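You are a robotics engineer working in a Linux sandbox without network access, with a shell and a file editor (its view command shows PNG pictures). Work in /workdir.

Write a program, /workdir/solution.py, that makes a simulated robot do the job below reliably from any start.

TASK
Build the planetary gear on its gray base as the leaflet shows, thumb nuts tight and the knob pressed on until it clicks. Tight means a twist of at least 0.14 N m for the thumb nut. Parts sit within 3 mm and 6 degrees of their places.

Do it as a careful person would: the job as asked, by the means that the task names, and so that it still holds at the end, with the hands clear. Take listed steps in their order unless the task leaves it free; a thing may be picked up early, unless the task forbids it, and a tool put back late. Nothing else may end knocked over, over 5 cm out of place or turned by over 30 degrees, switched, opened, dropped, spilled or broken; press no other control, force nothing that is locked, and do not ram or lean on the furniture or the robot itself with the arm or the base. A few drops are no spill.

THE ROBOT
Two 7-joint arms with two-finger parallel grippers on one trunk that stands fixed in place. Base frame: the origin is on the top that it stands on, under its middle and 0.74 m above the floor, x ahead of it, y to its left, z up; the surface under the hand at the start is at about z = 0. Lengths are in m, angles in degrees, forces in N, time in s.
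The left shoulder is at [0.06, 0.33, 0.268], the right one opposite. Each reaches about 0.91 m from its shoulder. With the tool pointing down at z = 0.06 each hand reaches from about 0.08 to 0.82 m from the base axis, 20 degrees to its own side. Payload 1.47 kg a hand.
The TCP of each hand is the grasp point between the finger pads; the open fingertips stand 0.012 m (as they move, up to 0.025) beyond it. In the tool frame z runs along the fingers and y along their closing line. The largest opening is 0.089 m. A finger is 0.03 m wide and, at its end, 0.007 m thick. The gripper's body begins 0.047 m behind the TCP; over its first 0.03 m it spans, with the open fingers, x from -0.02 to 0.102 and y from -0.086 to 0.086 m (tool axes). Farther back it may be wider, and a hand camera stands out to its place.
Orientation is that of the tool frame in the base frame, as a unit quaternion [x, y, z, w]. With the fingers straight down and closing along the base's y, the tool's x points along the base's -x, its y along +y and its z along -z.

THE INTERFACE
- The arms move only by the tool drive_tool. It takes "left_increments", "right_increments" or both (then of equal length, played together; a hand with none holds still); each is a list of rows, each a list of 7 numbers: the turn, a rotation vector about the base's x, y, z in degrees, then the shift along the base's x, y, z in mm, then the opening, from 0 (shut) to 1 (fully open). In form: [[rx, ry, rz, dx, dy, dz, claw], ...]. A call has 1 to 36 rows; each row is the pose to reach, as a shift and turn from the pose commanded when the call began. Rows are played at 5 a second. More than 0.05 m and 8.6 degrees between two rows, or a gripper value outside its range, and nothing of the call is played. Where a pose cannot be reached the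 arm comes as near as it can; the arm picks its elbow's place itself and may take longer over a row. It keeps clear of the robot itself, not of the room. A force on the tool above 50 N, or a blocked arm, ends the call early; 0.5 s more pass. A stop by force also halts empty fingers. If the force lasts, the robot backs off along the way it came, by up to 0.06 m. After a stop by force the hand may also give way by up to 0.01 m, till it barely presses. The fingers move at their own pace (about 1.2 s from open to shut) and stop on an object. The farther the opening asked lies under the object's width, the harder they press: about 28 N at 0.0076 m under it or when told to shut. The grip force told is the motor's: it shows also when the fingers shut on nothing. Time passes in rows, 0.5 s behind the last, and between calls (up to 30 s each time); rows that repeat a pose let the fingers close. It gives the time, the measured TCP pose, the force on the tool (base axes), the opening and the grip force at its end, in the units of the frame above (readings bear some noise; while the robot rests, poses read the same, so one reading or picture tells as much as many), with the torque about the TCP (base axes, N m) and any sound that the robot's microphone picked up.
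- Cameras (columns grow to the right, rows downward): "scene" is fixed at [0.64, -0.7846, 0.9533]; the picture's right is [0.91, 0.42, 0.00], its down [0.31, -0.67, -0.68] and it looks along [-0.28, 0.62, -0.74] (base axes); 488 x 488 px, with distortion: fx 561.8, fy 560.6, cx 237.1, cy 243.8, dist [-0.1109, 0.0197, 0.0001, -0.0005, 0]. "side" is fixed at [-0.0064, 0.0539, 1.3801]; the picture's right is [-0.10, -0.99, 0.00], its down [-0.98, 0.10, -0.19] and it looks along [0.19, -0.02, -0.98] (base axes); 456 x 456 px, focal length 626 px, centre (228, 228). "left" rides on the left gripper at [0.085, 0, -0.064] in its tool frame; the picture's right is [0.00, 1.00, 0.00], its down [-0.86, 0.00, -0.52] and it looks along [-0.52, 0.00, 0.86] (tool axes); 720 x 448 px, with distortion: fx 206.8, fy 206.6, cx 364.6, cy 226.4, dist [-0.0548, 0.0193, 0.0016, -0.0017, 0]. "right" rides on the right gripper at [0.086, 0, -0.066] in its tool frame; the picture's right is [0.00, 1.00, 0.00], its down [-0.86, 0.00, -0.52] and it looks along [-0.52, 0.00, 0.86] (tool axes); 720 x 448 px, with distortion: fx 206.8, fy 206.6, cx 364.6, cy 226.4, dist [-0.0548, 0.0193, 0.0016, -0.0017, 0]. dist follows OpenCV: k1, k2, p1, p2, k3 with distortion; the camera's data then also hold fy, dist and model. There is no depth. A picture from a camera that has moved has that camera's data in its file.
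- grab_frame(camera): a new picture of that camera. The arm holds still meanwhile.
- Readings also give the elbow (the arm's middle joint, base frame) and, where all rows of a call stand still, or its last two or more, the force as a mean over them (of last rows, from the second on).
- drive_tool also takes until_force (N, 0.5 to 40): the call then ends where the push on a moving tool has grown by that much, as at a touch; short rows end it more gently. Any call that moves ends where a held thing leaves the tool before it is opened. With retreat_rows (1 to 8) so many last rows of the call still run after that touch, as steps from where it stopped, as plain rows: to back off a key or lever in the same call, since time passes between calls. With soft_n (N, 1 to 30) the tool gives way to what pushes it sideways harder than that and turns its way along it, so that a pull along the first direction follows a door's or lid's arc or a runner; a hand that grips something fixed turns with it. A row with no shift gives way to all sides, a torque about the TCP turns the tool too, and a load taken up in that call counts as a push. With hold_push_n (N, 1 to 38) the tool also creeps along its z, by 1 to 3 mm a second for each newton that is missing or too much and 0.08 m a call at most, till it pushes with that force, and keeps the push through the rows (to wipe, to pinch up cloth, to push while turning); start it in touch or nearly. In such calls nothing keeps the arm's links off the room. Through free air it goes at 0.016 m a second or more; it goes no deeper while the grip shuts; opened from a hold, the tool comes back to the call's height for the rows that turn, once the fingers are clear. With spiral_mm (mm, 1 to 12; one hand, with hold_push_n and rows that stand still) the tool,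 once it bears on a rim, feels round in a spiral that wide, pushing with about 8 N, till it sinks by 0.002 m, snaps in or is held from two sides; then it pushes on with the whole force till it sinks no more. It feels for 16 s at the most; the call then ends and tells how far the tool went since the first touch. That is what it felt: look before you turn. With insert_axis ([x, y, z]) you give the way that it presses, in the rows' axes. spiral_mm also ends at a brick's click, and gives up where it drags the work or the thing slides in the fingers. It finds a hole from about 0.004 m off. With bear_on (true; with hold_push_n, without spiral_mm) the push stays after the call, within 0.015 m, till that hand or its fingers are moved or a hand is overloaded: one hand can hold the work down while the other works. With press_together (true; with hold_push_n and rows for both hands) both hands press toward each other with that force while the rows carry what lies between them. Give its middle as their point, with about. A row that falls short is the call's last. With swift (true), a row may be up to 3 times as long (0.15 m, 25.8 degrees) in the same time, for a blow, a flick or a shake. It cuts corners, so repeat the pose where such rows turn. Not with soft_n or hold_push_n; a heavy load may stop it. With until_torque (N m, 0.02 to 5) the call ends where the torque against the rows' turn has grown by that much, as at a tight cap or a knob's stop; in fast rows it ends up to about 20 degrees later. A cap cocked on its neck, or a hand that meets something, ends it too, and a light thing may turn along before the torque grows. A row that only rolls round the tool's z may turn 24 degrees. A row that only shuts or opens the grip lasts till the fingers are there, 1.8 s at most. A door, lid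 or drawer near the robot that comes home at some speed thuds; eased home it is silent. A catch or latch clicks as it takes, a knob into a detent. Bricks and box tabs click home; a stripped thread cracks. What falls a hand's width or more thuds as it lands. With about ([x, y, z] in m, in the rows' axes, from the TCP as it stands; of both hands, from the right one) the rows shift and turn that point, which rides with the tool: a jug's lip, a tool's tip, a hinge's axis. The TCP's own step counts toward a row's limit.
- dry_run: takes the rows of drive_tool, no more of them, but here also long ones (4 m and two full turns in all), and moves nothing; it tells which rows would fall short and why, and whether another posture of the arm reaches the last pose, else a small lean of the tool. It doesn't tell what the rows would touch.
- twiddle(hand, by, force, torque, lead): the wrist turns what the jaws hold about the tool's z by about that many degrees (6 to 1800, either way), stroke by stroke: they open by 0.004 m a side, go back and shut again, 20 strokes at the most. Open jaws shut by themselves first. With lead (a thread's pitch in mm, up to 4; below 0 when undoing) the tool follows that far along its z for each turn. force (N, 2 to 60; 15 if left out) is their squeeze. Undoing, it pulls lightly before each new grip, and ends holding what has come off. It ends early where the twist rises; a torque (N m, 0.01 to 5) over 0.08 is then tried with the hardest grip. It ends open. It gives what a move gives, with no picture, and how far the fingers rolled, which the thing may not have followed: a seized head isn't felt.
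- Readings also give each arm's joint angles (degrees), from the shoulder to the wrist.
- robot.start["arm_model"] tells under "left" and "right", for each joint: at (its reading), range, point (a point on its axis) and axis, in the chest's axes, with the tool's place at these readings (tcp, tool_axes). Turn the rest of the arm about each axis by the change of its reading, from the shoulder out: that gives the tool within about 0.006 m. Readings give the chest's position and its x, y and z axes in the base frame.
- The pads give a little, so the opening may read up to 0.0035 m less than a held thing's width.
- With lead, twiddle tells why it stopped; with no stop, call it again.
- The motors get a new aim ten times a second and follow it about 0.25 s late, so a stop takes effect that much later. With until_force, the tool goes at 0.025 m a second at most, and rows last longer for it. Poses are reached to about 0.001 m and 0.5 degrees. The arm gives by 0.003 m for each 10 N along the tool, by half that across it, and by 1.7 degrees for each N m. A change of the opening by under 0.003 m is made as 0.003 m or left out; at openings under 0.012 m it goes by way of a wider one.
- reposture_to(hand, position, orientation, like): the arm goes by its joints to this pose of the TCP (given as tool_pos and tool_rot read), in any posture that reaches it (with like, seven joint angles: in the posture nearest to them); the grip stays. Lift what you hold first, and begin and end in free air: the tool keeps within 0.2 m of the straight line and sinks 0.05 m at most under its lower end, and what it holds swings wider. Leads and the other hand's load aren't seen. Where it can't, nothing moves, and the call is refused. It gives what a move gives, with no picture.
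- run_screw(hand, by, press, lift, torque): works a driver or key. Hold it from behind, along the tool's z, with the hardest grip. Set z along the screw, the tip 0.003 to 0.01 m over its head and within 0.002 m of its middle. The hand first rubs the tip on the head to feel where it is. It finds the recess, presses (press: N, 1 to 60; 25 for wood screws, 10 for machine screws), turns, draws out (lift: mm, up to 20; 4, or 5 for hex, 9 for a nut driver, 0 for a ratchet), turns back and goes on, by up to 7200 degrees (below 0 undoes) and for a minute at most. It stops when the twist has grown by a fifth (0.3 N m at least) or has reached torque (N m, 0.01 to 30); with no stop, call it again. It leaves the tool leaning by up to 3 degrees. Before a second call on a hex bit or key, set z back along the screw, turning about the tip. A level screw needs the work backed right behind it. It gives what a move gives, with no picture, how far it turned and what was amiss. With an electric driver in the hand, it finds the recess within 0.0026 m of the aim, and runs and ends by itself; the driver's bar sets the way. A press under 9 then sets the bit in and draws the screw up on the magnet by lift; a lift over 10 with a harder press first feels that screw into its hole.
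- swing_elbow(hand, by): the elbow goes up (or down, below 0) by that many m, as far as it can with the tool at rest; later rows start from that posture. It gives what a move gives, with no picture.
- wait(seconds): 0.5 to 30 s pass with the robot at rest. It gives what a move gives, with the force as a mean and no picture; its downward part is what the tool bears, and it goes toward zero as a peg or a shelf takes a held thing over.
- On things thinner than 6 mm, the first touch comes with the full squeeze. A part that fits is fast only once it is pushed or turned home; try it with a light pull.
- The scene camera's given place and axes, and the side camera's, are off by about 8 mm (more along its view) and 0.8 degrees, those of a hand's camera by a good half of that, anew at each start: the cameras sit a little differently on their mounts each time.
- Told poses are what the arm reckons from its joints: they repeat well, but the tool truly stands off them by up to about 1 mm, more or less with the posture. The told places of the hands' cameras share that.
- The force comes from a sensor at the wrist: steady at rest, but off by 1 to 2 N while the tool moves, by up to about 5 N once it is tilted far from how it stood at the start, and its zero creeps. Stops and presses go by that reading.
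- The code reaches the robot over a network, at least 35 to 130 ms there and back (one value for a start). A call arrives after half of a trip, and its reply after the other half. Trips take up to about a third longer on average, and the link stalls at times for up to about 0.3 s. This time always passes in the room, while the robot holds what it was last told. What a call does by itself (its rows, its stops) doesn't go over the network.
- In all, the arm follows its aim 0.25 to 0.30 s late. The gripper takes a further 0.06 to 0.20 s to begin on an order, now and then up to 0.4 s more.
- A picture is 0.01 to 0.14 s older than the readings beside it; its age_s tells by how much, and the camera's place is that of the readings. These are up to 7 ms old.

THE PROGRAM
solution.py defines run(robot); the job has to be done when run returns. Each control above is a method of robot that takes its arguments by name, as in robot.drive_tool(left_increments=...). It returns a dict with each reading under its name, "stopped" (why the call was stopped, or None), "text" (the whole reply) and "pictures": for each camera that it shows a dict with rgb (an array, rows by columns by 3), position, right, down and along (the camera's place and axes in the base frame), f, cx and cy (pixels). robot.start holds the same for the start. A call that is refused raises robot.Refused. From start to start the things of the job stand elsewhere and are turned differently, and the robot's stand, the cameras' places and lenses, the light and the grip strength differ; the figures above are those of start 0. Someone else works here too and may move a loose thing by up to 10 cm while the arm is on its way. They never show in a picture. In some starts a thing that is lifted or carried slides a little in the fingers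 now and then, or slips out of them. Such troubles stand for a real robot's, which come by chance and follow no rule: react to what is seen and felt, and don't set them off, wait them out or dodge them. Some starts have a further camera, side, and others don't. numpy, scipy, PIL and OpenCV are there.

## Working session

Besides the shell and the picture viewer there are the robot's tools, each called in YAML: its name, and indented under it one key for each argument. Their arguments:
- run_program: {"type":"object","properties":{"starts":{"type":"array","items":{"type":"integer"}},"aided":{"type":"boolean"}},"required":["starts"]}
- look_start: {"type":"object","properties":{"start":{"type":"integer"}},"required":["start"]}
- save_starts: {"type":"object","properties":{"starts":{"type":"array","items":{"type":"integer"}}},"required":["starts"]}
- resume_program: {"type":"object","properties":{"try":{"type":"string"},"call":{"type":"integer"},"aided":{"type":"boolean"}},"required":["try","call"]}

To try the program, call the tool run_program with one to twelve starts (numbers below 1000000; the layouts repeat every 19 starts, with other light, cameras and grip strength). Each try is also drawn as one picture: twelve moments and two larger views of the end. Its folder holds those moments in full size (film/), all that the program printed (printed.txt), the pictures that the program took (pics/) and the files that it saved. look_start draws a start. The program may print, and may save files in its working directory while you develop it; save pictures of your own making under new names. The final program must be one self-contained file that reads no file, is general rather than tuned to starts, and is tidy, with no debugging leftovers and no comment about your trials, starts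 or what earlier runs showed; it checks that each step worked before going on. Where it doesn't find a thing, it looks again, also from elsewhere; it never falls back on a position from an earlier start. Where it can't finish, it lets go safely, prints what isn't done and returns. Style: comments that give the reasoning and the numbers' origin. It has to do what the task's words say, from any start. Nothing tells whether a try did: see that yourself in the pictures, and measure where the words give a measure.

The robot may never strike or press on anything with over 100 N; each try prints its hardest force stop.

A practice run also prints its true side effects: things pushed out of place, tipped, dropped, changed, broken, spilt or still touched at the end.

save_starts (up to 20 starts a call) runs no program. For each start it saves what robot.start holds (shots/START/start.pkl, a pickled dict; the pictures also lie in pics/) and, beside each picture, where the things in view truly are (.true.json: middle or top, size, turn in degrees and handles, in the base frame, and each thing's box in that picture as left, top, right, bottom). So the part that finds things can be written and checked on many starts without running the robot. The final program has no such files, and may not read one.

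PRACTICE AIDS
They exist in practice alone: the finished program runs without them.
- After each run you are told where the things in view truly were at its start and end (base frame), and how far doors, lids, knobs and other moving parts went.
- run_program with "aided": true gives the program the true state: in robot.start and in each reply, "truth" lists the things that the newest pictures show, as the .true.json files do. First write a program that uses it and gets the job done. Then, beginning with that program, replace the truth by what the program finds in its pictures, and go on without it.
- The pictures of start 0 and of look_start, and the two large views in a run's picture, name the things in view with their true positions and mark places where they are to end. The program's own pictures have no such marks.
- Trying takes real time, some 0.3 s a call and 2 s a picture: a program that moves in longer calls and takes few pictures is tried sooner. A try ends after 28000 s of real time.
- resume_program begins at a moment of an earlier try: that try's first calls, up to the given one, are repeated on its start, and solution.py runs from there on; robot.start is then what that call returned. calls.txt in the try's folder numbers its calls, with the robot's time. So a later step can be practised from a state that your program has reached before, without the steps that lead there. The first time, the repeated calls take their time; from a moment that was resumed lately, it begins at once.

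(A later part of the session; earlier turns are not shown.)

```bash
cd /workdir && cat src/e_shape.py
```

```text
# ---------------------------------------------------------------------------------------------
# The parts' shapes
# ---------------------------------------------------------------------------------------------

class Tier:
    """An upright prism between two heights, in mm.

    It is round, or has so many lobes, given as (angle, radius) from the middle of a lobe to the
    middle of the gap beside it.
    """

    def __init__(self, low, high, outline, lobes=0):
        self.low, self.high, self.lobes = low * MM, high * MM, lobes
        if lobes:
            half = np.array(outline, float)
            one = np.r_[half[:0:-1] * [-1, 1], half[:-1]]
            corners = np.concatenate([polar(one[:, 1], one[:, 0] + k * 360 / lobes) for k in range(lobes)])
        else:
            corners = polar(outline, np.arange(0, 360, 2))
        self.corners = np.r_[corners, corners[:1]] * MM
        self.lengths = np.r_[0, np.cumsum(np.linalg.norm(np.diff(self.corners, axis=0), axis=1))]
        xy = self.along(np.linspace(0, self.lengths[-1], 4000))
        self.radii = np.interp(np.arange(1441) / 4 - 180, np.degrees(np.arctan2(xy[:, 1], xy[:, 0])),
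                               np.hypot(*xy.T), period=360)
        self.radius = self.radii.max()

    def along(self, lengths):
        return np.stack([np.interp(lengths, self.lengths, c) for c in self.corners.T], -1)

    def edges(self, eye, spacing, hollow):
        """Its rims and the two upright lines where the sight from the eye grazes it, as (points, tangents)."""
        count = round(self.lengths[-1] / spacing)
        lengths = (np.arange(count) + 0.5) * self.lengths[-1] / count
        xy, ahead = self.along(lengths), self.along(lengths + 0.2 * MM) - self.along(lengths - 0.2 * MM)
        # The far rim of teeth lies in their shade and hardly shows.
        levels = (self.low, self.high) if self.lobes < 12 else (self.high if eye[2] > self.low else self.low,)
        edges = [(at(xy, z), at(unit(ahead), 0.0)) for z in levels]
        away, z = np.hypot(*eye[:2]), np.arange(self.low + spacing / 2, self.high, spacing)
        if not self.lobes and not hollow and away > max(2 * self.radius, 0.15 * abs(eye[2])):
            half = math.degrees(math.acos(self.radius / away))
            edges += [(at(polar(self.radius, bearing_of(eye) + side * half + 0 * z), z), np.tile(Z, (len(z), 1)))
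                      for side in (-1, 1)]
        return edges

    def holds(self, radius, angle, z, margin):
        edge = self.radii[(angle * 4 + 720.5).astype(int)] if self.lobes else self.radius
        return (radius < edge + margin) & (z > self.low - margin) & (z < self.high + margin)


def teeth(count, *flank):
    """A gear's outline for Tier, from the (radius, half width) of a tooth at its tip down to its root."""
    corners = [(math.degrees(math.asin(width / radius)), radius) for radius, width in flank]
    return [(0, flank[0][0]), *corners, (180 / count, flank[-1][0])], count


class Shape:
    """A kind of part, standing upright on its own origin.

    hollows are cut out of the tiers; marks are further circles (x, y, z, radius) that show on it.
    paint is a circle (radius, z) on which its colour shows, and colour the bounds of that colour
    against the table's, as (light, red, blue) in View.tone.
    """

    def __init__(self, name, paint, colour, tiers, hollows=(), marks=()):
        self.name, self.tiers, self.hollows, self.colour = name, tiers, hollows, np.array(colour).T
        self.radius, self.height = max(t.radius for t in tiers), max(t.high for t in tiers)
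        self.lobes = max(t.lobes for t in [*tiers, *hollows])
        self.period = 360 / (self.lobes or 1)
        self.spacing = float(np.clip(self.radius / 20, 0.8 * MM, 2 * MM))
        self.marks = [circle(r * MM, z * MM, round(6.3 * r * MM / self.spacing), np.array([x, y]) * MM)
                      for x, y, z, r in marks]
        self.paint = circle(paint[0] * MM, paint[1] * MM, 9)[0]
        self.posts = np.array([(0, 0, z, t.radius) for t in tiers
                               for z in np.linspace(t.low, t.high, 2 + int((t.high - t.low) / (12 * MM)))])
        grid = np.mgrid[-1:1:14j, -1:1:14j, 0.05:0.95:8j].reshape(3, -1).T * [self.radius, self.radius, self.height]
        self.flesh = grid[self.solid(grid)]     # points spread through it
        self.sketches = {}

    def solid(self, points):
        where = np.hypot(points[..., 0], points[..., 1]), np.degrees(np.arctan2(points[..., 1], points[..., 0])), points[..., 2]
        return (np.any([t.holds(*where, -0.1 * MM) for t in self.tiers], 0)
                & ~np.any([t.holds(*where, 0.1 * MM) for t in self.hollows], 0))

    def edges(self, eye):
        """Points and tangents of the edges that an eye sees, all in the part's own frame."""
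        edges = [edge for t in [*self.tiers, *self.hollows] for edge in t.edges(eye, self.spacing, t in self.hollows)]
        points, tangents = map(np.concatenate, zip(*edges, *self.marks))
        steps = np.r_[0.8 * MM, np.arange(2 * MM, 20 * MM + 1.2 * self.height, 2 * MM)]
        seen = ~self.solid(points[:, None] + unit(eye - points)[:, None] * steps[:, None]).any(1)
        return points[seen], tangents[seen]

    def sketch(self, sight):
        """48 of the edge points that show from far off in the direction sight, with their tangents."""
        if sight not in self.sketches:
            edges = np.array(self.edges(unit(np.array(sight)) * 0.25 + Z * self.height / 2))
            self.sketches[sight] = edges[:, np.linspace(0, edges.shape[1] - 1, 48).astype(int)]
        return self.sketches[sight]

    def depth(self, rot):
        """How far the part, turned so, reaches below its origin."""
        up = rot.apply(Z)[2]
        return max(t.radius * math.sqrt(max(1 - up * up, 0)) - z * up for t in self.tiers for z in (t.low, t.high))


def ring_of(radius, first, z, size):
    return [(*polar(radius / MM, first + k * 120), z, size) for k in range(3)]


# The sizes are measured in pictures and by the fingers' opening; the tooth counts are the leaflet's.
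# The bounds of the colours are those seen under many lights, with a margin.
STEEL, IVORY = [(-1.2, 1), (-0.08, 0.08), (-0.16, 0.16)], [(-0.7, 0.7), (-0.03, 0.09), (-0.2, 0.02)]
BLACK, BRASS = [(-2.5, -0.3), (-0.1, 0.1), (-0.12, 0.2)], [(-1.6, 0.8), (-0.05, 0.45), (-1.3, -0.22)]
BEARING = Shape("bearing", (7.7, 11), [(-1.5, 0.4), (-0.4, 0.02), (0.1, 0.9)],
                [Tier(0, 11, 11)], [Tier(0, 11, 4)], [(0, 0, 11, 9), (0, 0, 11, 6.2)])
PIN = Shape("pin", (2, 46), STEEL, [Tier(0, 46, 4)])
BUSHING = Shape("bushing", (8, 4), BRASS, [Tier(0, 4, 10), Tier(4, 20, 6)], [Tier(0, 20, 4)])
PLANET = Shape("planet gear", (13, 12), IVORY,
               [Tier(0, 12, *teeth(15, (20.6, 0.55), (18.75, 1.45), (17, 1.9), (15.7, 1.9))), Tier(12, 20, 10)],
               [Tier(0, 20, 6.25)])
SUN = Shape("sun gear", (10, 22), STEEL,
            [Tier(0, 10, 4), Tier(10, 22, *teeth(12, (16.9, 0.55), (15, 1.45), (13.3, 1.9), (11.9, 1.9))),
             Tier(22, 30, 8), Tier(30, 64, 4)])
RING = Shape("ring gear", (61, 18), [(-1.5, 0.3), (-0.7, -0.3), (0.5, 1.0)], [Tier(0, 18, 66)],
             [Tier(0, 16, *teeth(42, (54.8, 0.8), (52.5, 1.9), (50.4, 3.0))), Tier(16, 18, 56)])
SPACER = Shape("spacer", (5, 26), BLACK, [Tier(0, 26, 6.9)], [Tier(0, 26, 3.1)])
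CARRIER = Shape("carrier", (27, 6), [(-1.7, 0.3), (0.6, 1.4), (-1.0, -0.3)],
                [Tier(0, 6, [(0, 41.9), (3, 41.8), (56, 48.9), (60, 49.1)], 3), Tier(6, 17, 13)], [Tier(0, 17, 4.5)],
                ring_of(PIN_CIRCLE, 0, 6, 4.5) + ring_of(STUD_CIRCLE, 60, 6, 3.5))
NUT = Shape("thumb nut", (7, 22), BRASS, [Tier(0, 3, 9.5), Tier(3, 11, 5.2), Tier(11, 22, 10.4)], [Tier(0, 22, 2.8)])
KNOB = Shape("knob", (10, 22), BLACK, [Tier(0, 6, 10.7), Tier(6, 22, [(0, 14.8), (3, 14.7), (12, 14.1), (15, 14)], 12)])
RACK = Shape("rack", (13, 20.5), [(-0.6, 0.7), (0.01, 0.08), (-0.2, -0.045)],
             [Tier(0, 20.5, [(0, 87.7), (14.08, 90.42), (90, 22)], 2)])
RACK_PINS = np.array([[x, 0, 6] for x in (-14.5, 25.5, 65.5)]) * MM
BASE = Shape("base", (0, 18), STEEL, [Tier(0, 18, [(0, 75), (40, 97.9), (45, 97.5)], 4)])
STUD = Shape("stud", (2, 39), STEEL, [Tier(0, 39, 2.9)])
RING.posts = np.c_[polar(58, np.arange(0, 360, 10)), [(18, 8.5)] * 36] * MM
RACK.posts = np.array([(x, 0, 20.5, 24) for x in np.linspace(-72, 72, 9)]) * MM
BASE.posts = np.array([(0, 0, 18, 85)]) * MM
KINDS = [BEARING, BUSHING, PLANET, SUN, RING, SPACER, CARRIER, NUT, KNOB, RACK]


class Thing:
    """A part with its pose: the middle of its underside, and its turn. It stands among others that may hide it."""

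    def __init__(self, shape, pos, rot, among=()):
        self.shape, self.pos, self.rot, self.among = shape, np.array(pos, float), rot, among
        self.merit = 0.0        # how well its edges showed
        self.rank = 1.0         # how far it is believed against another claim to its spot
        self.hole = None        # for a pin in the rack, which hole it is in

    @property
    def yaw(self):
        return bearing_of(self.rot.apply(X))

    @property
    def axis(self):
        return self.rot.apply(Z)

    @property
    def middle(self):
        return self.pos + self.axis * self.shape.height / 2

    @property
    def stands(self):
        """Whether it stands upright on the table."""
        return self.axis[2] > 0.9999 and abs(self.pos[2]) < MM

    def moved(self, by=0.0):
        return Thing(self.shape, self.pos + by, self.rot, self.among)

    def within(self, pos, rot):
        """The same part in the frame that has this pose."""
        return Thing(self.shape, rot.inv().apply(self.pos - pos), rot.inv() * self.rot)

    def out_of(self, pos, rot):
        """The same part, so far given in the frame that has this pose, in the outer frame."""
        return Thing(self.shape, pos + rot.apply(self.pos), rot * self.rot)

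    def posts(self):
        """Upright cylinders (x, y, radius, top) that enclose it."""
        points = self.pos + self.rot.apply(self.shape.posts[:, :3])
        radii = self.shape.posts[:, 3]
        return np.c_[points[:, :2], radii, points[:, 2] + radii * np.linalg.norm(self.axis[:2])]

    def clashes(self, other):
        """Whether it takes up much of the same room as another."""
        return any(b.shape.solid(b.rot.inv().apply(a.pos + a.rot.apply(a.shape.flesh) - b.pos)).mean() > 0.3
                   for a, b in ((self, other), (other, self)))

    def hides(self, points, eye):
        sights = points[:, None] + unit(eye - points)[:, None] * np.arange(1, 90, 2)[:, None] * MM - self.pos
        sights = sights @ self.rot.as_matrix()
        inside = (np.abs(sights[..., :2]) < self.shape.radius).all(-1) & (sights[..., 2] < self.shape.height)
        inside[inside] = self.shape.solid(sights[inside])
        return inside.any(1)

    def edges(self, view):
        """Its edges that show in a picture: points, their pixels, the normals there, and their share of all."""
        points, tangents = self.shape.edges(self.rot.inv().apply(view.place - self.pos))
        points = self.pos + self.rot.apply(points)
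        uv, normals = view.normals(points, self.rot.apply(tangents))
        seen = view.shows(uv)
        for other in self.among:
            if np.linalg.norm(other.pos - self.pos) < other.shape.radius + self.shape.radius + 60 * MM:
                seen[seen] = ~other.hides(points[seen], view.place)
        return points[seen], uv[seen], normals[seen], seen.mean()

    def fit(self, views, freedoms, reaches=(2.5, 1.5, 1.2)):
        """Moves the part so that its edges meet those of the pictures, and scores the match.

        freedoms are the motions allowed, as rows of a shift and a turn (rad) about the part's
        origin; the length of each says how far off the pose may be that way. reaches are the
        distances, in pixels, over which an edge is sought in each round.
        """
        freedoms, moved = np.array(freedoms), np.zeros(len(freedoms))
        for reach in reaches:
            slopes, misses = [np.zeros((0, len(freedoms)))], [np.zeros(0)]
            for view in views:
                points, uv, normals, _ = self.edges(view)
                if len(uv):
                    edge, met = view.snap(uv, normals, reach)
                    met &= view.agreement(edge, normals) > 0.2
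                    shifts = freedoms[:, None, :3] + np.cross(freedoms[:, None, 3:], points - self.pos)
                    slopes.append(((view.project(points + 0.01 * shifts) - uv) * normals).sum(2).T[met] * 100)
                    misses.append(((edge - uv) * normals).sum(1)[met])
            slopes, misses, step = np.concatenate(slopes), np.concatenate(misses), 0 * moved
            for scale in (reach, reach / 2, reach / 3):     # stray edges count for less and less
                weighted = slopes.T / (1 + ((slopes @ step - misses) / scale) ** 2)
                step = np.linalg.solve(weighted @ slopes + np.eye(len(step)), weighted @ misses - moved)
            moved += step
            self.pos = self.pos + (step @ freedoms)[:3]
            self.rot = Rotation.from_rotvec((step @ freedoms)[3:]) * self.rot
        self.merit = self.score(views)
        return self

    def score(self, views):
        """From 0 on bare ground to 1 where every edge shows."""
        total, count = 0.0, 5
        for view in views:
            _, uv, normals, _ = self.edges(view)
            if len(uv):
                edge, met = view.snap(uv, normals, 1.2)
                total += (met * np.exp(-((edge - uv) ** 2).sum(1)) * np.maximum(view.agreement(edge, normals), 0)).sum()
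                count += len(uv)
        return float(total / count)


def shift(direction, size):
    return np.r_[np.asarray(direction, float) * size, 0, 0, 0]


def turn(axis, angle):
    return np.r_[0, 0, 0, np.asarray(axis, float) * math.radians(angle)]


STEEPEST = 1.2      # tangent of the most slanting sight at which a part is still told well
ON_A_LEVEL = [shift(X, 3 * MM), shift(Y, 3 * MM), turn(Z, 5)]
ANYHOW = [shift(axis, 3 * MM) for axis in (X, Y, Z)] + [turn(axis, 8) for axis in (X, Y, Z)]


def spins(shape):
    """A part's turns about its axis, in steps that move its outline by about 2 mm, 4 mm for the largest."""
    steps = math.ceil(math.radians(shape.period) * min(shape.radius, 40 * MM) / (2 * MM)) if shape.lobes else 1
    return [spin(k * shape.period / steps) for k in range(steps)]


def candidates(view, shape, rots, level, allowed, most=8):
    """Searches a picture for parts of one kind, turned in one of the ways rots, that rest at this level.

    All rots have the same tilt. allowed tells which places for a part's middle count.
    """
    stride = 4 if shape is RACK else 2
    half = Z * shape.height / 2
    pixels = np.argwhere(view.clear[::stride, ::stride])[:, ::-1] * stride
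    middles = view.cast(pixels, level + shape.depth(rots[0]) + rots[0].apply(half)[2])
    sights = unit(view.place - middles)
    keep = (sights[:, 2] > math.cos(math.atan(STEEPEST))) & allowed(middles)
    # Most of the picture is ruled out by having no edges of the part's colour nearby.
    size = 2 * round(view.focal[0] * shape.radius / view.place[2]) + 7
    keep &= sample(cv2.blur(np.float32(view.coloured(shape.colour) * view.busy), (size, size)), pixels) > 0.05
    middles, sights = middles[keep], sights[keep]
    best, which = np.zeros(len(middles)), np.zeros(len(middles), int)
    for k, rot in enumerate(rots):
        if k == 0 or (rot.apply(Z) - rots[k - 1].apply(Z)).any():
            uv = view.project(middles[:, None] + rot.apply(shape.paint - half))
            likely = np.flatnonzero(view.painted(uv, shape.colour) & (sample(view.busy, uv).mean(1) > 0.5))
        if len(likely):
            turned = rot.as_matrix()
            keys, key = np.unique(np.round(sights[likely] @ turned * 4), axis=0, return_inverse=True)
            sketches = np.array([shape.sketch(tuple(sight)) for sight in keys]) @ turned.T
            points, tangents = sketches[key.ravel()].transpose(1, 0, 2, 3)
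            scores = view.agreement(*view.normals(middles[likely, None] - turned @ half + points, tangents)).mean(1)
            which[likely[scores > best[likely]]] = k
            best[likely] = np.maximum(best[likely], scores)
    found = []
    while len(found) < most and best.max(initial=0) > 0.25:
        i = best.argmax()
        found.append(Thing(shape, middles[i] - rots[which[i]].apply(half), rots[which[i]]))
        found[-1].merit = best[i]
        best[np.linalg.norm(middles - middles[i], axis=1) < min(shape.radius, 20 * MM)] = 0
    return found


def tilted(shape, tilt):
    """All turns of a part whose axis is tilted so far, in steps that move its outline by about 3 mm."""
    count = max(1, round(math.sin(math.radians(tilt)) * math.pi * max(shape.height, 2 * min(shape.radius, 20 * MM)) / (3 * MM)))
    return [Rotation.from_euler("ZY", [360 * k / count, tilt], degrees=True) * rot for k in range(count) for rot in spins(shape)]


def triangulate(thing, seer, views):
    """Slides a part along one view's line of sight to where the others agree best."""
    sight = seer.place - thing.middle
    shifts = np.outer(np.arange(-30, 31, 2) * MM, sight / sight[2])
    scores = np.zeros(len(shifts))
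    for view in views:
        key = np.round(thing.rot.inv().apply(unit(view.place - thing.middle)) * 4)
        points, tangents = thing.shape.sketch(tuple(key)) @ thing.rot.as_matrix().T
        uv, normals = view.normals(thing.pos + shifts[:, None] + points, tangents)
        scores += (view.agreement(uv, normals) * view.shows(uv)).mean(1) / len(views)
    scores[thing.pos[2] + shifts[:, 2] - thing.shape.depth(thing.rot) < -4 * MM] = -1
    thing.pos, thing.merit = thing.pos + shifts[scores.argmax()], scores.max()
    return thing
```

```bash
cd /workdir && cat src/g_cell.py
```

```text
# ---------------------------------------------------------------------------------------------
# Getting about the table
# ---------------------------------------------------------------------------------------------

class Cell:
    """Both arms, the room round them and what is known to stand on the table."""

    def __init__(self, robot):
        self.robot = robot
        self.arms = self.left, self.right = Arm(robot, "left"), Arm(robot, "right")
        self.base = None        # (x, y) of the base's middle
        self.things = []        # what stands loose on the table
        self.seated = []        # the parts built in, in the base's frame
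        self.racked = [0, 1, 2]     # which of the rack's holes still have a pin

    def clearance(self, pos, rot, gap, but=None, loose=True):
        """How near the hand comes to anything when it is lowered to this pose."""
        balls = hand_balls(gap)
        p, r = pos + rot.apply(balls[:, :3]), balls[:, 3]
        # Seen from the base's middle, the leaflets stand 0.26 m ahead and lean back by 30 degrees.
        # This kit's is 0.43 m wide, the other kit's begins 0.52 m to the right; the wall runs 0.5 m to the left.
        ahead, left = (p[:, :2] - self.base).T
        beside = np.minimum(np.abs(left) - 0.215, left + 0.52)
        leaflets = np.maximum((0.26 - ahead) * 0.866 + p[:, 2] * 0.5, beside) - r
        # Upright things as (x, y, radius, top): the table, the arms' columns and the mast with its clamp.
        posts = [(0, 0, 9, 0), *[(*arm.shoulder[:2], 0.06, 0.4) for arm in self.arms], (0, 0, 0.04, 2), (0.02, 0, 0.055, 0.11)]
        if loose:
            posts += [post for thing in self.things + self.built(self.left) if thing is not but for post in thing.posts()]
        x, y, radius, top = np.transpose(posts)[..., None]
        # Heights are known best, so room above a thing counts eightfold; the leaflets' place is
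        # known to 40 mm only, so the distance from them counts for a sixth.
        room = np.maximum(np.hypot(p[:, 0] - x, p[:, 1] - y) - radius - r, 8 * (p[:, 2] - top - r))
        return float(min(room.min(), (0.5 - left - r).min(), leaflets.min() / 6))

    def built(self, arm):
        """The base with its studs and all that is built on it, where this arm reckons them to be."""
        studs = [Thing(STUD, at(xy, BASE_TOP), spin(0)) for xy in STUDS]
        return [arm.base] + [thing.out_of(arm.base.pos, arm.base.rot) for thing in studs + self.seated]

    def way_is_free(self, arm, pos, rot):
        """Whether hand and elbow, on their arc round the shoulder, stay clear of leaflets and wall."""
        def state(p, r):
            b = arm.bearing(p)
            return np.array([arm.distance(p), b, p[2], (bearing_of(r.apply([0, 1, 0])) - 90 - b) % 360])

        way = [(at(arm.shoulder[:2] + polar(d, b), z), tool(b + turn))
               for d, b, z, turn in np.linspace(state(arm.aim, arm.aim_rot), state(pos, rot), 16)]
        room = [self.clearance(p, r, arm.aim_gap, loose=False) for p, r in way]
        bent = [arm.posture(p, tool(arm.bearing(p) + 180)) is None for p, _ in way]
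        return min(room) >= min(7 * MM, room[0], room[-1]) - MM and any(bent) <= (bent[0] or bent[-1])

    def go(self, arm, pos, rot):
        """Takes a hand to a pose above all loose things. Gives whether it got there."""
        other = self.right if arm is self.left else self.left
        if not other.parked:
            self.park(other)
        return self.swing(arm, pos, rot)

    def swing(self, arm, pos, rot):
        def drawn_in(p, r):
            inner = arm.within_reach(np.minimum(p, at(self.base + [0.1, 0.25], 1.0)), 0.33)
            return inner, spin(arm.bearing(inner) - arm.bearing(p)) * r

        arm.rise(min(TRAVEL_Z, pos[2]))
        if arm.posture(pos, rot) is None:
            return False
        stops = [(pos, rot)]
        if self.base is not None and not self.way_is_free(arm, pos, rot):
            stops = [drawn_in(arm.aim, arm.aim_rot), drawn_in(pos, rot)] + stops
        return [arm.travel(*stop) for stop in stops][-1]

    def park(self, arm):
        """Puts a hand high and to its own side, out of the other's way."""
        if self.base is None:
            y = 0.36 if arm is self.left else -0.42
        else:
            y = max(0.36, self.base[1] + 0.34) if arm is self.left else min(-0.42, self.base[1] - 0.7)
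        pos = arm.within_reach(np.array([0.27, y, 0.38]))
        arm.parked = self.swing(arm, pos, tool(arm.bearing(pos) - 25 * arm.sign))

    def hover(self, arm, xy, z, yaw):
        """Goes as near to an upright pose as the arm allows, and takes a picture there."""
        pos = arm.within_reach(at(xy, z))
        for change in (0, 15, -30):     # the wrist has a blind sector of 14 degrees
            rot = tool(yaw + change)
            if (self.base is None or self.clearance(pos, rot, arm.aim_gap, loose=False) > 0) and self.go(arm, pos, rot):
                return arm.view()
        return None

    def find_base(self):
        """Finds the base: in the first pictures, else from above the table."""
        best = max(find_square(View(self.robot.start["pictures"][arm.side], arm.mount)) for arm in self.arms)
        for arm, x, y in ((self.left, 0.36, 0.15), (self.left, 0.36, 0.34), (self.right, 0.36, -0.1),
                          (self.left, 0.48, 0.15), (self.right, 0.36, -0.35)):
            if best[0] > 0.85:
                break
            view = self.hover(arm, (x, y), 0.3, 0)
            best = max(best, find_square(view)) if view else best
        if best[0] < 0.7:
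            raise Stuck("the base was not found")
        self.base = np.array(best[1:3])
        self.left.wall = self.base[1] + 0.49
        return best[1:]

    def calibrate(self, arm, guess):
        """Calibrates one hand's camera on the base. Gives whether it worked."""
        views = []
        for quarter in range(4):
            yaw = arm.bearing(self.base) + 45 + 90 * quarter
            # Two heights tell a tilted camera from a shifted one. At the lower one the open
            # fingers are still 19 mm above the tallest loose part, the sun.
            for out, z in ((0.04, 0.15), (CAMERA_OUT, 0.095))[::1 if quarter % 2 == 0 else -1]:
                views.append(self.hover(arm, self.base + polar(out, yaw), z, yaw))
        views = [view for view in views if view]
        for depth in (0, -15 * MM, 15 * MM) if len(views) >= 4 else ():
            mount, base, met = calibrate(views, guess, depth)
            if met > 0.5:
                arm.mount, arm.base = mount, Thing(BASE, at(base, 0.0), spin(base[2]))
                return True
        return False


    def on_table(self, places):
        """Which places lie beside the base and short of the table's far end."""
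        local = self.left.base.rot.inv().apply(places - self.left.base.pos)
        return (np.abs(local[:, :2]).max(1) > BASE_HALF) & (places[:, 0] < self.base[0] + 0.42)

    def note(self, view, kinds):
        """Brings the list of loose things up to date with a picture."""
        def slant(thing):
            return np.linalg.norm((thing.pos - view.place)[:2]) / view.place[2]

        old = [thing for thing in self.things if thing.shape in kinds and thing.stands and slant(thing) < STEEPEST]
        found = [thing.fit([view], ON_A_LEVEL, (6, 4, 1.5, 1.2) if shape is RACK else (3, 2, 1.5, 1.2))
                 for shape in kinds for thing in candidates(view, shape, spins(shape), 0.0, self.on_table)]
        found += [Thing(thing.shape, thing.pos, thing.rot).fit([view], ON_A_LEVEL, (5, 3, 1.5, 1.2)) for thing in old]
        found = [thing for thing in found if thing.merit > LEAST_MERIT[thing.shape] and thing.edges(view)[3] > 0.6]
        for thing in found:     # the more slanting the sight, the less exact the place
            thing.rank = thing.merit - LEAST_MERIT[thing.shape] - 0.2 * slant(thing)
        gone = [thing for thing in old if slant(thing) < 0.7 and thing.edges(view)[3] > 0.9]
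        kept = [thing for thing in self.things if thing.hole is None and thing not in gone]
        # Of all that claim one spot, the best seen is believed.
        self.things = []
        for thing in sorted(found + kept, key=lambda thing: -thing.rank):
            if thing.rank == SURE or not any(overlap(thing, other) for other in self.things if other.pos[2] < 10 * MM or other.shape is thing.shape):
                self.things.append(thing)
        racks = [thing for thing in self.things if thing.shape is RACK]
        for rack in racks[:1]:
            if rack in found:
                rack.rot = max((rack.rot, spin(180) * rack.rot),
                               key=lambda rot: sum(pin.score([view]) for pin in self.pins(Thing(RACK, rack.pos, rot))))
            self.things += self.pins(rack)

    def pins(self, rack):
        pins = [Thing(PIN, rack.pos + rack.rot.apply(RACK_PINS[hole]), rack.rot, [rack]) for hole in self.racked]
        for pin, hole in zip(pins, self.racked):
            pin.hole, pin.rank = hole, 0.0
        return pins

    def spots(self, shift=0.0):
        """Places that cover the table round the base, each with the arm that looks there."""
        places = [(x + shift, self.base[1] + y + shift) for k, y in enumerate((-0.41, -0.19, 0.03, 0.25))
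                  for x in (0.185, 0.345, 0.5)[::-1 if k % 2 else 1]]
        return sorted(places, key=lambda xy: self.looker(xy) is self.left)

    def looker(self, xy):
        return self.left if self.left.distance(xy) < 0.62 and xy[1] > -0.15 else self.right

    def survey(self, shift=0.0):
        for xy in self.spots(shift):
            view = self.hover(self.looker(xy), xy, 0.15, 0)
            if view:
                self.note(view, KINDS)

    def look_round(self, xy):
        """Pictures of a place from four sides, and the arm that took them."""
        arm = self.looker(xy)
        views = [self.hover(arm, xy, TRAVEL_Z, arm.bearing(xy) + turn) for turn in (45, 135, 225, 315)]
        return arm, [view for view in views if view]

    def search(self, shape, xy, arm, views, guesses=()):
        """Seeks a part that may lie anyhow near a place. Gives it or None. guesses are further poses to try."""
        known = self.things + self.built(arm)
        lying, flips = LYING.get(shape), 90 if shape in EITHER_WAY else 180
        on_table = [(0.0, tilt) for tilt in ((0, lying, 180) if lying else (0,)) if tilt <= flips]
        on_others = [(level, tilt) for level in (18 * MM, 45 * MM)
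                     for tilt in (np.arange(0, flips + 1, 22.5) if lying else (0, 12, 24))]
        found = []
        for rests in (on_table, on_others):
            rough = [triangulate(thing, view, views) for view in views for level, tilt in rests
                     for thing in candidates(view, shape, tilted(shape, tilt), level,
                                             lambda places: np.linalg.norm(places[:, :2] - xy, axis=1) < 0.14, 6)]
            rough = [thing for thing in rough if not any(thing.clashes(other) for other in known)]
            for thing in [*guesses, *sorted(rough, key=lambda thing: -thing.merit)[:12]]:
                thing.among = known
                thing.fit(views, ANYHOW, (4, 3, 2, 1.5, 1.2))
                if thing in guesses or not any(thing.clashes(other) for other in known):
                    found.append(thing)
            best, guesses = max(found, key=lambda thing: thing.merit, default=None), ()
            if best and best.merit > LEAST_MERIT[shape] + 0.1:
                break
        return best


# Below these scores an outline is taken for chance. Teeth and bare steel show less clearly than the rest.
LEAST_MERIT = {BEARING: 0.37, PIN: 0.2, BUSHING: 0.38, PLANET: 0.32, SUN: 0.32, RING: 0.33, SPACER: 0.5,
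               CARRIER: 0.38, NUT: 0.46, KNOB: 0.48, RACK: 0.55}


SURE = 1.0
# The tilt of a part's axis when it lies on its side, from its sizes; the ring and the carrier can't.
LYING = {BEARING: 90, PIN: 90, BUSHING: 104, PLANET: 90, SUN: 107, SPACER: 90, NUT: 86, KNOB: 90}
EITHER_WAY = (BEARING, PIN, SPACER)     # both ends of these are alike


def overlap(one, other):
    a, b = one.posts(), other.posts()
    return (np.linalg.norm(a[:, None, :2] - b[:, :2], axis=2) < 0.7 * (a[:, None, 2] + b[:, 2])).any()
```

```bash
cd /workdir && cat src/h_job.py
```

```text
# ---------------------------------------------------------------------------------------------
# Taking parts and setting them down
# ---------------------------------------------------------------------------------------------

Handling = namedtuple("Handling", "tip width entry release seat")
# In mm: how high the fingertips hold a part and how wide it is there; then the heights of its
# underside where it first meets the gear, where the fingers let go, and where it belongs.
# Parts are held as deep as the gear leaves room for, so that a slide doesn't lose them at once.
HANDLING = {shape: Handling(*np.array(sizes) * MM) for shape, sizes in {
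    BEARING: (5.5, 22, 18, 13.3, 11.5), PIN: (17, 8, 18, 6, 6), BUSHING: (6, 12, 52, 18, 18),
    PLANET: (13.5, 20, 52, 22, 22), SUN: (32, 8, 24, 12, 12), RING: (7, 17, 34, 27.5, 18),
    SPACER: (3, 14, 57, 35, 18), CARRIER: (8, 26, 76, 44, 44), NUT: (14, 21, 56.3, 56.3, 50),
    KNOB: (13, 29.3, 76, 66, 64)}.items()}
CARRY_Z = 0.16      # TCP height with a part: even the sun, slid to the fingertips, then clears the studs
PAD_ENDS = np.array([[-15 * MM, 0, TIP], [15 * MM, 0, TIP]])


def leans_for(thing):
    """The leans of the hand with which a part may be taken, in groups from the best to the worst."""
    if thing.axis[2] > 0.75:
        return (0,), (15, -15), (30, -30)
    # The hand can lean from -40 to 55 degrees on the table, so one grip can turn a part by a quarter.
    return ((55, 45), (0, 20)) if thing.axis[2] > -0.75 else ((-30,), (0,))


def opening_for(thing):
    return (HANDLING[thing.shape].width if thing.axis[2] > 0.75 else 2 * thing.shape.radius) + 14 * MM


def grips(thing, lean):
    """The ways to take a part with the hand leaning so, each as the part's pose in the tool frame."""
    shape, side = thing.shape, -np.sign(lean)
    if thing.axis[2] > 0.75:
        # A leaning pad holds near its lower corner, so that the corner needs no room below the hold.
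        hold = np.array([side * 11 * MM, 0, TIP])
        z = HANDLING[shape].tip + 4 * MM * abs(math.sin(math.radians(lean)))
        if shape is RING:   # by its wall, at a gap: the inner pad then rests evenly on two teeth
            ways = [(polar(57.5 * MM, a), a + quarter) for a in np.arange(42) * shape.period for quarter in (-90, 90)]
        else:
            ways = [((0, 0), yaw) for yaw in range(0, 360, 15)]
        part = Thing(shape, (0, 0, 0), spin(0))
        return [part.within(at(xy, z) - tool(yaw, lean).apply(hold), tool(yaw, lean)) for xy, yaw in ways]
    # A fallen part is taken from its top end, with the pad's lower corner at 4/5 of its length:
    # the other corner then stays off the table when it is stood up.
    if thing.axis[2] > -0.75:
        yaws, hold = bearing_of(thing.axis) + np.array([0, 180] if lean < 30 else [0]), np.array([side * 15 * MM, 0, TIP])
    else:
        yaws, hold = range(0, 360, 15), Z * TIP
    point = thing.pos + thing.axis * 0.8 * shape.height
    ways = []
    for lowest in {max(thing.pos[2] - shape.depth(thing.rot) + 1.5 * MM, point[2] - deep, 1.5 * MM) for deep in (12 * MM, 3 * MM)}:
        for rot in (tool(yaw, lean) for yaw in yaws):
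            ways.append((-lowest, thing.within(at(point - rot.apply(hold), lowest - rot.apply(PAD_ENDS)[:, 2].min()), rot)))
    return [way for _, way in sorted(ways, key=lambda way: -way[0])]


def tool_for(held, pos, rot):
    """The pose of the tool that puts a held part at this pose."""
    turned = rot * held.rot.inv()
    return pos - turned.apply(held.pos), turned


class Porter(Cell):
    """Takes loose parts, carries them and sets them down."""

    def __init__(self, robot):
        super().__init__(robot)
        self.tries = 0      # failed attempts at the present step

    def best(self, arm, ways, gap, but=None):
        """Of several (held part, its pos, its rot), the one with the most room for the hand, or None.

        Among equally roomy ones the wrist stays mid-range; after a setback another one is favoured.
        """
        rated = []
        for way in ways:
            pos, rot = tool_for(*way)
            off = wrap(bearing_of(rot.apply(Y)) - 90 - arm.bearing(pos) - 180 - (0, 70, -70, 130, -130)[self.tries % 5])
            rated.append((min(self.clearance(pos, rot, gap, but), 8 * MM) - abs(off) * 0.015 * MM, pos, rot, way))
        for merit, pos, rot, way in sorted(rated, key=lambda entry: -round(entry[0], 6)):
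            if merit > -5 * MM and all(arm.posture(at(pos, z), spin(a) * rot) is not None
                                       for z, a in ((pos[2], -5), (CARRY_Z, 5))):
                return way
        return None

    def way_to_take(self, arm, thing, lean, near=None):
        """The best way to take a part with this lean, or None; with near, one close to that pose of the tool."""
        ends = [thing]
        if thing.shape in EITHER_WAY and thing.axis[2] < 0.3:
            ends.append(Thing(thing.shape, thing.pos + thing.axis * thing.shape.height, thing.rot * tool(0)))
        ways = [(held, end.pos, end.rot) for end in ends for held in grips(end, lean)]
        if near:
            poses = [tool_for(*way) for way in ways]
            ways = [way for way, (pos, rot) in zip(ways, poses)
                    if np.linalg.norm((pos - near[0])[:2]) < 25 * MM and (rot * near[1].inv()).magnitude() < 0.3]
        return self.best(arm, ways, opening_for(thing), thing)

    def approach(self, thing):
        """Brings a hand over a loose part, the left one if it will do. Gives the arm, its lean and the way to take it."""
        for leans in leans_for(thing):
            for arm in self.arms:
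                for lean in leans:
                    way = self.way_to_take(arm, thing, lean)
                    if way and self.go(arm, at(tool_for(*way)[0], TRAVEL_Z), tool_for(*way)[1]):
                        return arm, lean, way
        self.things.remove(thing)
        raise Setback("no hand can get at it")

    def known(self, shape, near=None):
        """The loose part of a kind that is surest, or the one at a place."""
        things = [thing for thing in self.things if thing.shape is shape]
        if near is not None:
            things = [thing for thing in things if np.linalg.norm((thing.pos - near)[:2]) < 12 * MM]
        return max(things, key=lambda thing: thing.rank, default=None)

    def take(self, thing):
        """Picks up a loose part. Gives the arm that holds it."""
        shape = thing.shape
        arm, lean, way = self.approach(thing)
        if thing.stands or thing.hole is not None:
            # Things may have been moved meanwhile, so the part and its neighbours are looked for anew.
            self.note(arm.view(), KINDS)
            thing = self.known(shape, thing.pos)
            way = thing and self.way_to_take(arm, thing, lean, tool_for(*way))
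            if not way:
                raise Setback("things no longer stand where they were seen")
        # A last look with the fingertips 15 mm above the part.
        held, opening = way[0], opening_for(thing)
        pos, rot = tool_for(*way)
        above = thing.posts()[:, 3].max() + 15 * MM - (pos + rot.apply(PAD_ENDS))[:, 2].min()
        arm.drive(pos + Z * above, rot, opening, step=0.015, rest=2)
        seen = Thing(shape, way[1], way[2], thing.among).fit([arm.view()], ON_A_LEVEL)
        if seen.merit < 0.6 * LEAST_MERIT[shape] or np.linalg.norm(seen.middle - thing.middle) > 4 * MM:
            self.things.remove(thing)
            raise Lost("it is no longer where it was seen", thing.pos)
        pos, rot = tool_for(held, seen.pos, seen.rot)
        arm.steer(pos, rot, step=0.005, until_force=5)
        if np.linalg.norm(arm.pos - pos) > 3.5 * MM:
            raise Setback("the fingers didn't get down beside it")
        arm.drive(gap=0.0)
        self.things.remove(thing)
        if abs(arm.gap - HANDLING[shape].width) > 2.5 * MM if thing.stands else arm.gap < 4 * MM:
            arm.drive(gap=opening)
            raise Lost("the fingers didn't close on it", thing.pos)
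        if thing.hole is not None:
            self.racked.remove(thing.hole)
        # The pads have centred it between them; along them it is where it stood.
        arm.held = seen.within(arm.pos, arm.rot)
        arm.held.pos[1] = held.pos[1]
        # Slowly at first, as it may stand in a hole or between others.
        arm.rise(arm.aim[2] + 20 * MM, step=0.005)
        arm.rise(CARRY_Z, step=0.02)
        return arm

    def inspect(self, arm):
        """Looks whether the held part has slid up or down in the fingers, and where it now is."""
        view, thing = arm.view(), arm.load
        thing.among = self.built(arm)[1:]
        x, y, z = arm.rot.as_matrix().T
        if thing.shape is RING:     # held at its rim, it also turns in the fingers
            freedoms = [shift(x, 2 * MM), shift(y, 0.5 * MM), shift(Z, 2 * MM), turn(Z, 3), turn(x, 1), turn(y, 3)]
        else:
            freedoms = [shift(x, 0.2 * MM), shift(y, 0.2 * MM), shift(Z, 2 * MM), turn(Z, 0.5)]
        depth = thing.shape.height - HANDLING[thing.shape].tip
        same = thing.moved().fit([view], freedoms, (4, 3, 2, 1.5, 1.2) if thing.shape is RING else (2, 1.5, 1.2))
        slid = max((thing.moved(-Z * s).fit([view], freedoms) for s in np.arange(-8 * MM, depth, 3 * MM)),
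                   key=lambda other: other.merit)
        self.seen = same, slid
        if slid.merit > same.merit + 0.1 and abs(slid.pos[2] - thing.pos[2]) > 2.5 * MM:
            arm.held = slid.within(arm.pos, arm.rot)
        elif thing.shape is RING:
            arm.held = same.within(arm.pos, arm.rot)

    def bring(self, arm, pos, rots):
        """Carries the held part to above a place, in the turn that leaves the hand most room. Gives that turn, or None."""
        way = self.best(arm, [(arm.held, pos, rot) for rot in rots], arm.gap + 7 * MM)
        return way[2] if way and self.go(arm, at(tool_for(*way)[0], CARRY_Z), tool_for(*way)[1]) else None

    def lower(self, arm, pos, rot, **options):
        """Steers the held part to a pose. Gives the reason of a stop, or None."""
        return arm.steer(*tool_for(arm.held, pos, rot), **options)

    def let_go(self, arm):
        """Opens the fingers a little and draws them up, clear of the part."""
        arm.held = None
        arm.drive(gap=arm.gap + 7 * MM)
        arm.rise(arm.aim[2] + 45 * MM, step=0.01)

    def set_down(self, arm):
        """Puts the held part on free table where the left hand can take it well: upright, else on its side."""
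        held, shape = arm.held, arm.held.shape
        lean = math.degrees(math.atan2(held.axis[0], -held.axis[2]))
        # A squat part that is let go at up to 25 degrees comes to stand by itself.
        upright = -65 < lean < 80
        lean = float(np.clip(lean if upright else lean - math.copysign(90, lean), -40, 55))
        rots = [tool(yaw, lean) * held.rot for yaw in range(0, 360, 30)]
        z = max(shape.depth(rots[0]), MM - tool(0, lean).apply(PAD_ENDS - held.pos)[:, 2].min())
        posts = np.concatenate([thing.posts() for thing in self.things + self.built(arm)])
        places = [np.array([x, y]) for x in np.arange(0.2, 0.5, 0.02) for y in np.arange(-0.14, self.base[1] + 0.3, 0.02)]
        room = [(np.linalg.norm(posts[:, :2] - xy, axis=1) - posts[:, 2]).min() for xy in places]
        for k in np.argsort(room)[::-1]:
            pos = at(places[k], z)
            if room[k] < shape.radius + 10 * MM:
                break
            if not 0.3 < self.left.distance(pos) < 0.58:
                continue
            if upright:
                handy = rots if self.way_to_take(self.left, Thing(shape, at(pos, 0.0), spin(0)), 0) else []
            else:
                handy = [rot for rot in rots if self.way_to_take(self.left, Thing(shape, pos, rot), 55)]
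            rot = self.bring(arm, pos, handy)
            if rot is not None:
                self.lower(arm, pos + Z * 30 * MM, rot, step=0.02)
                self.lower(arm, pos - Z * 12 * MM, rot, step=0.002, until_force=2)
                thing = arm.load
                self.let_go(arm)
                return thing
        raise Stuck("there is no free place to set a part down")
```

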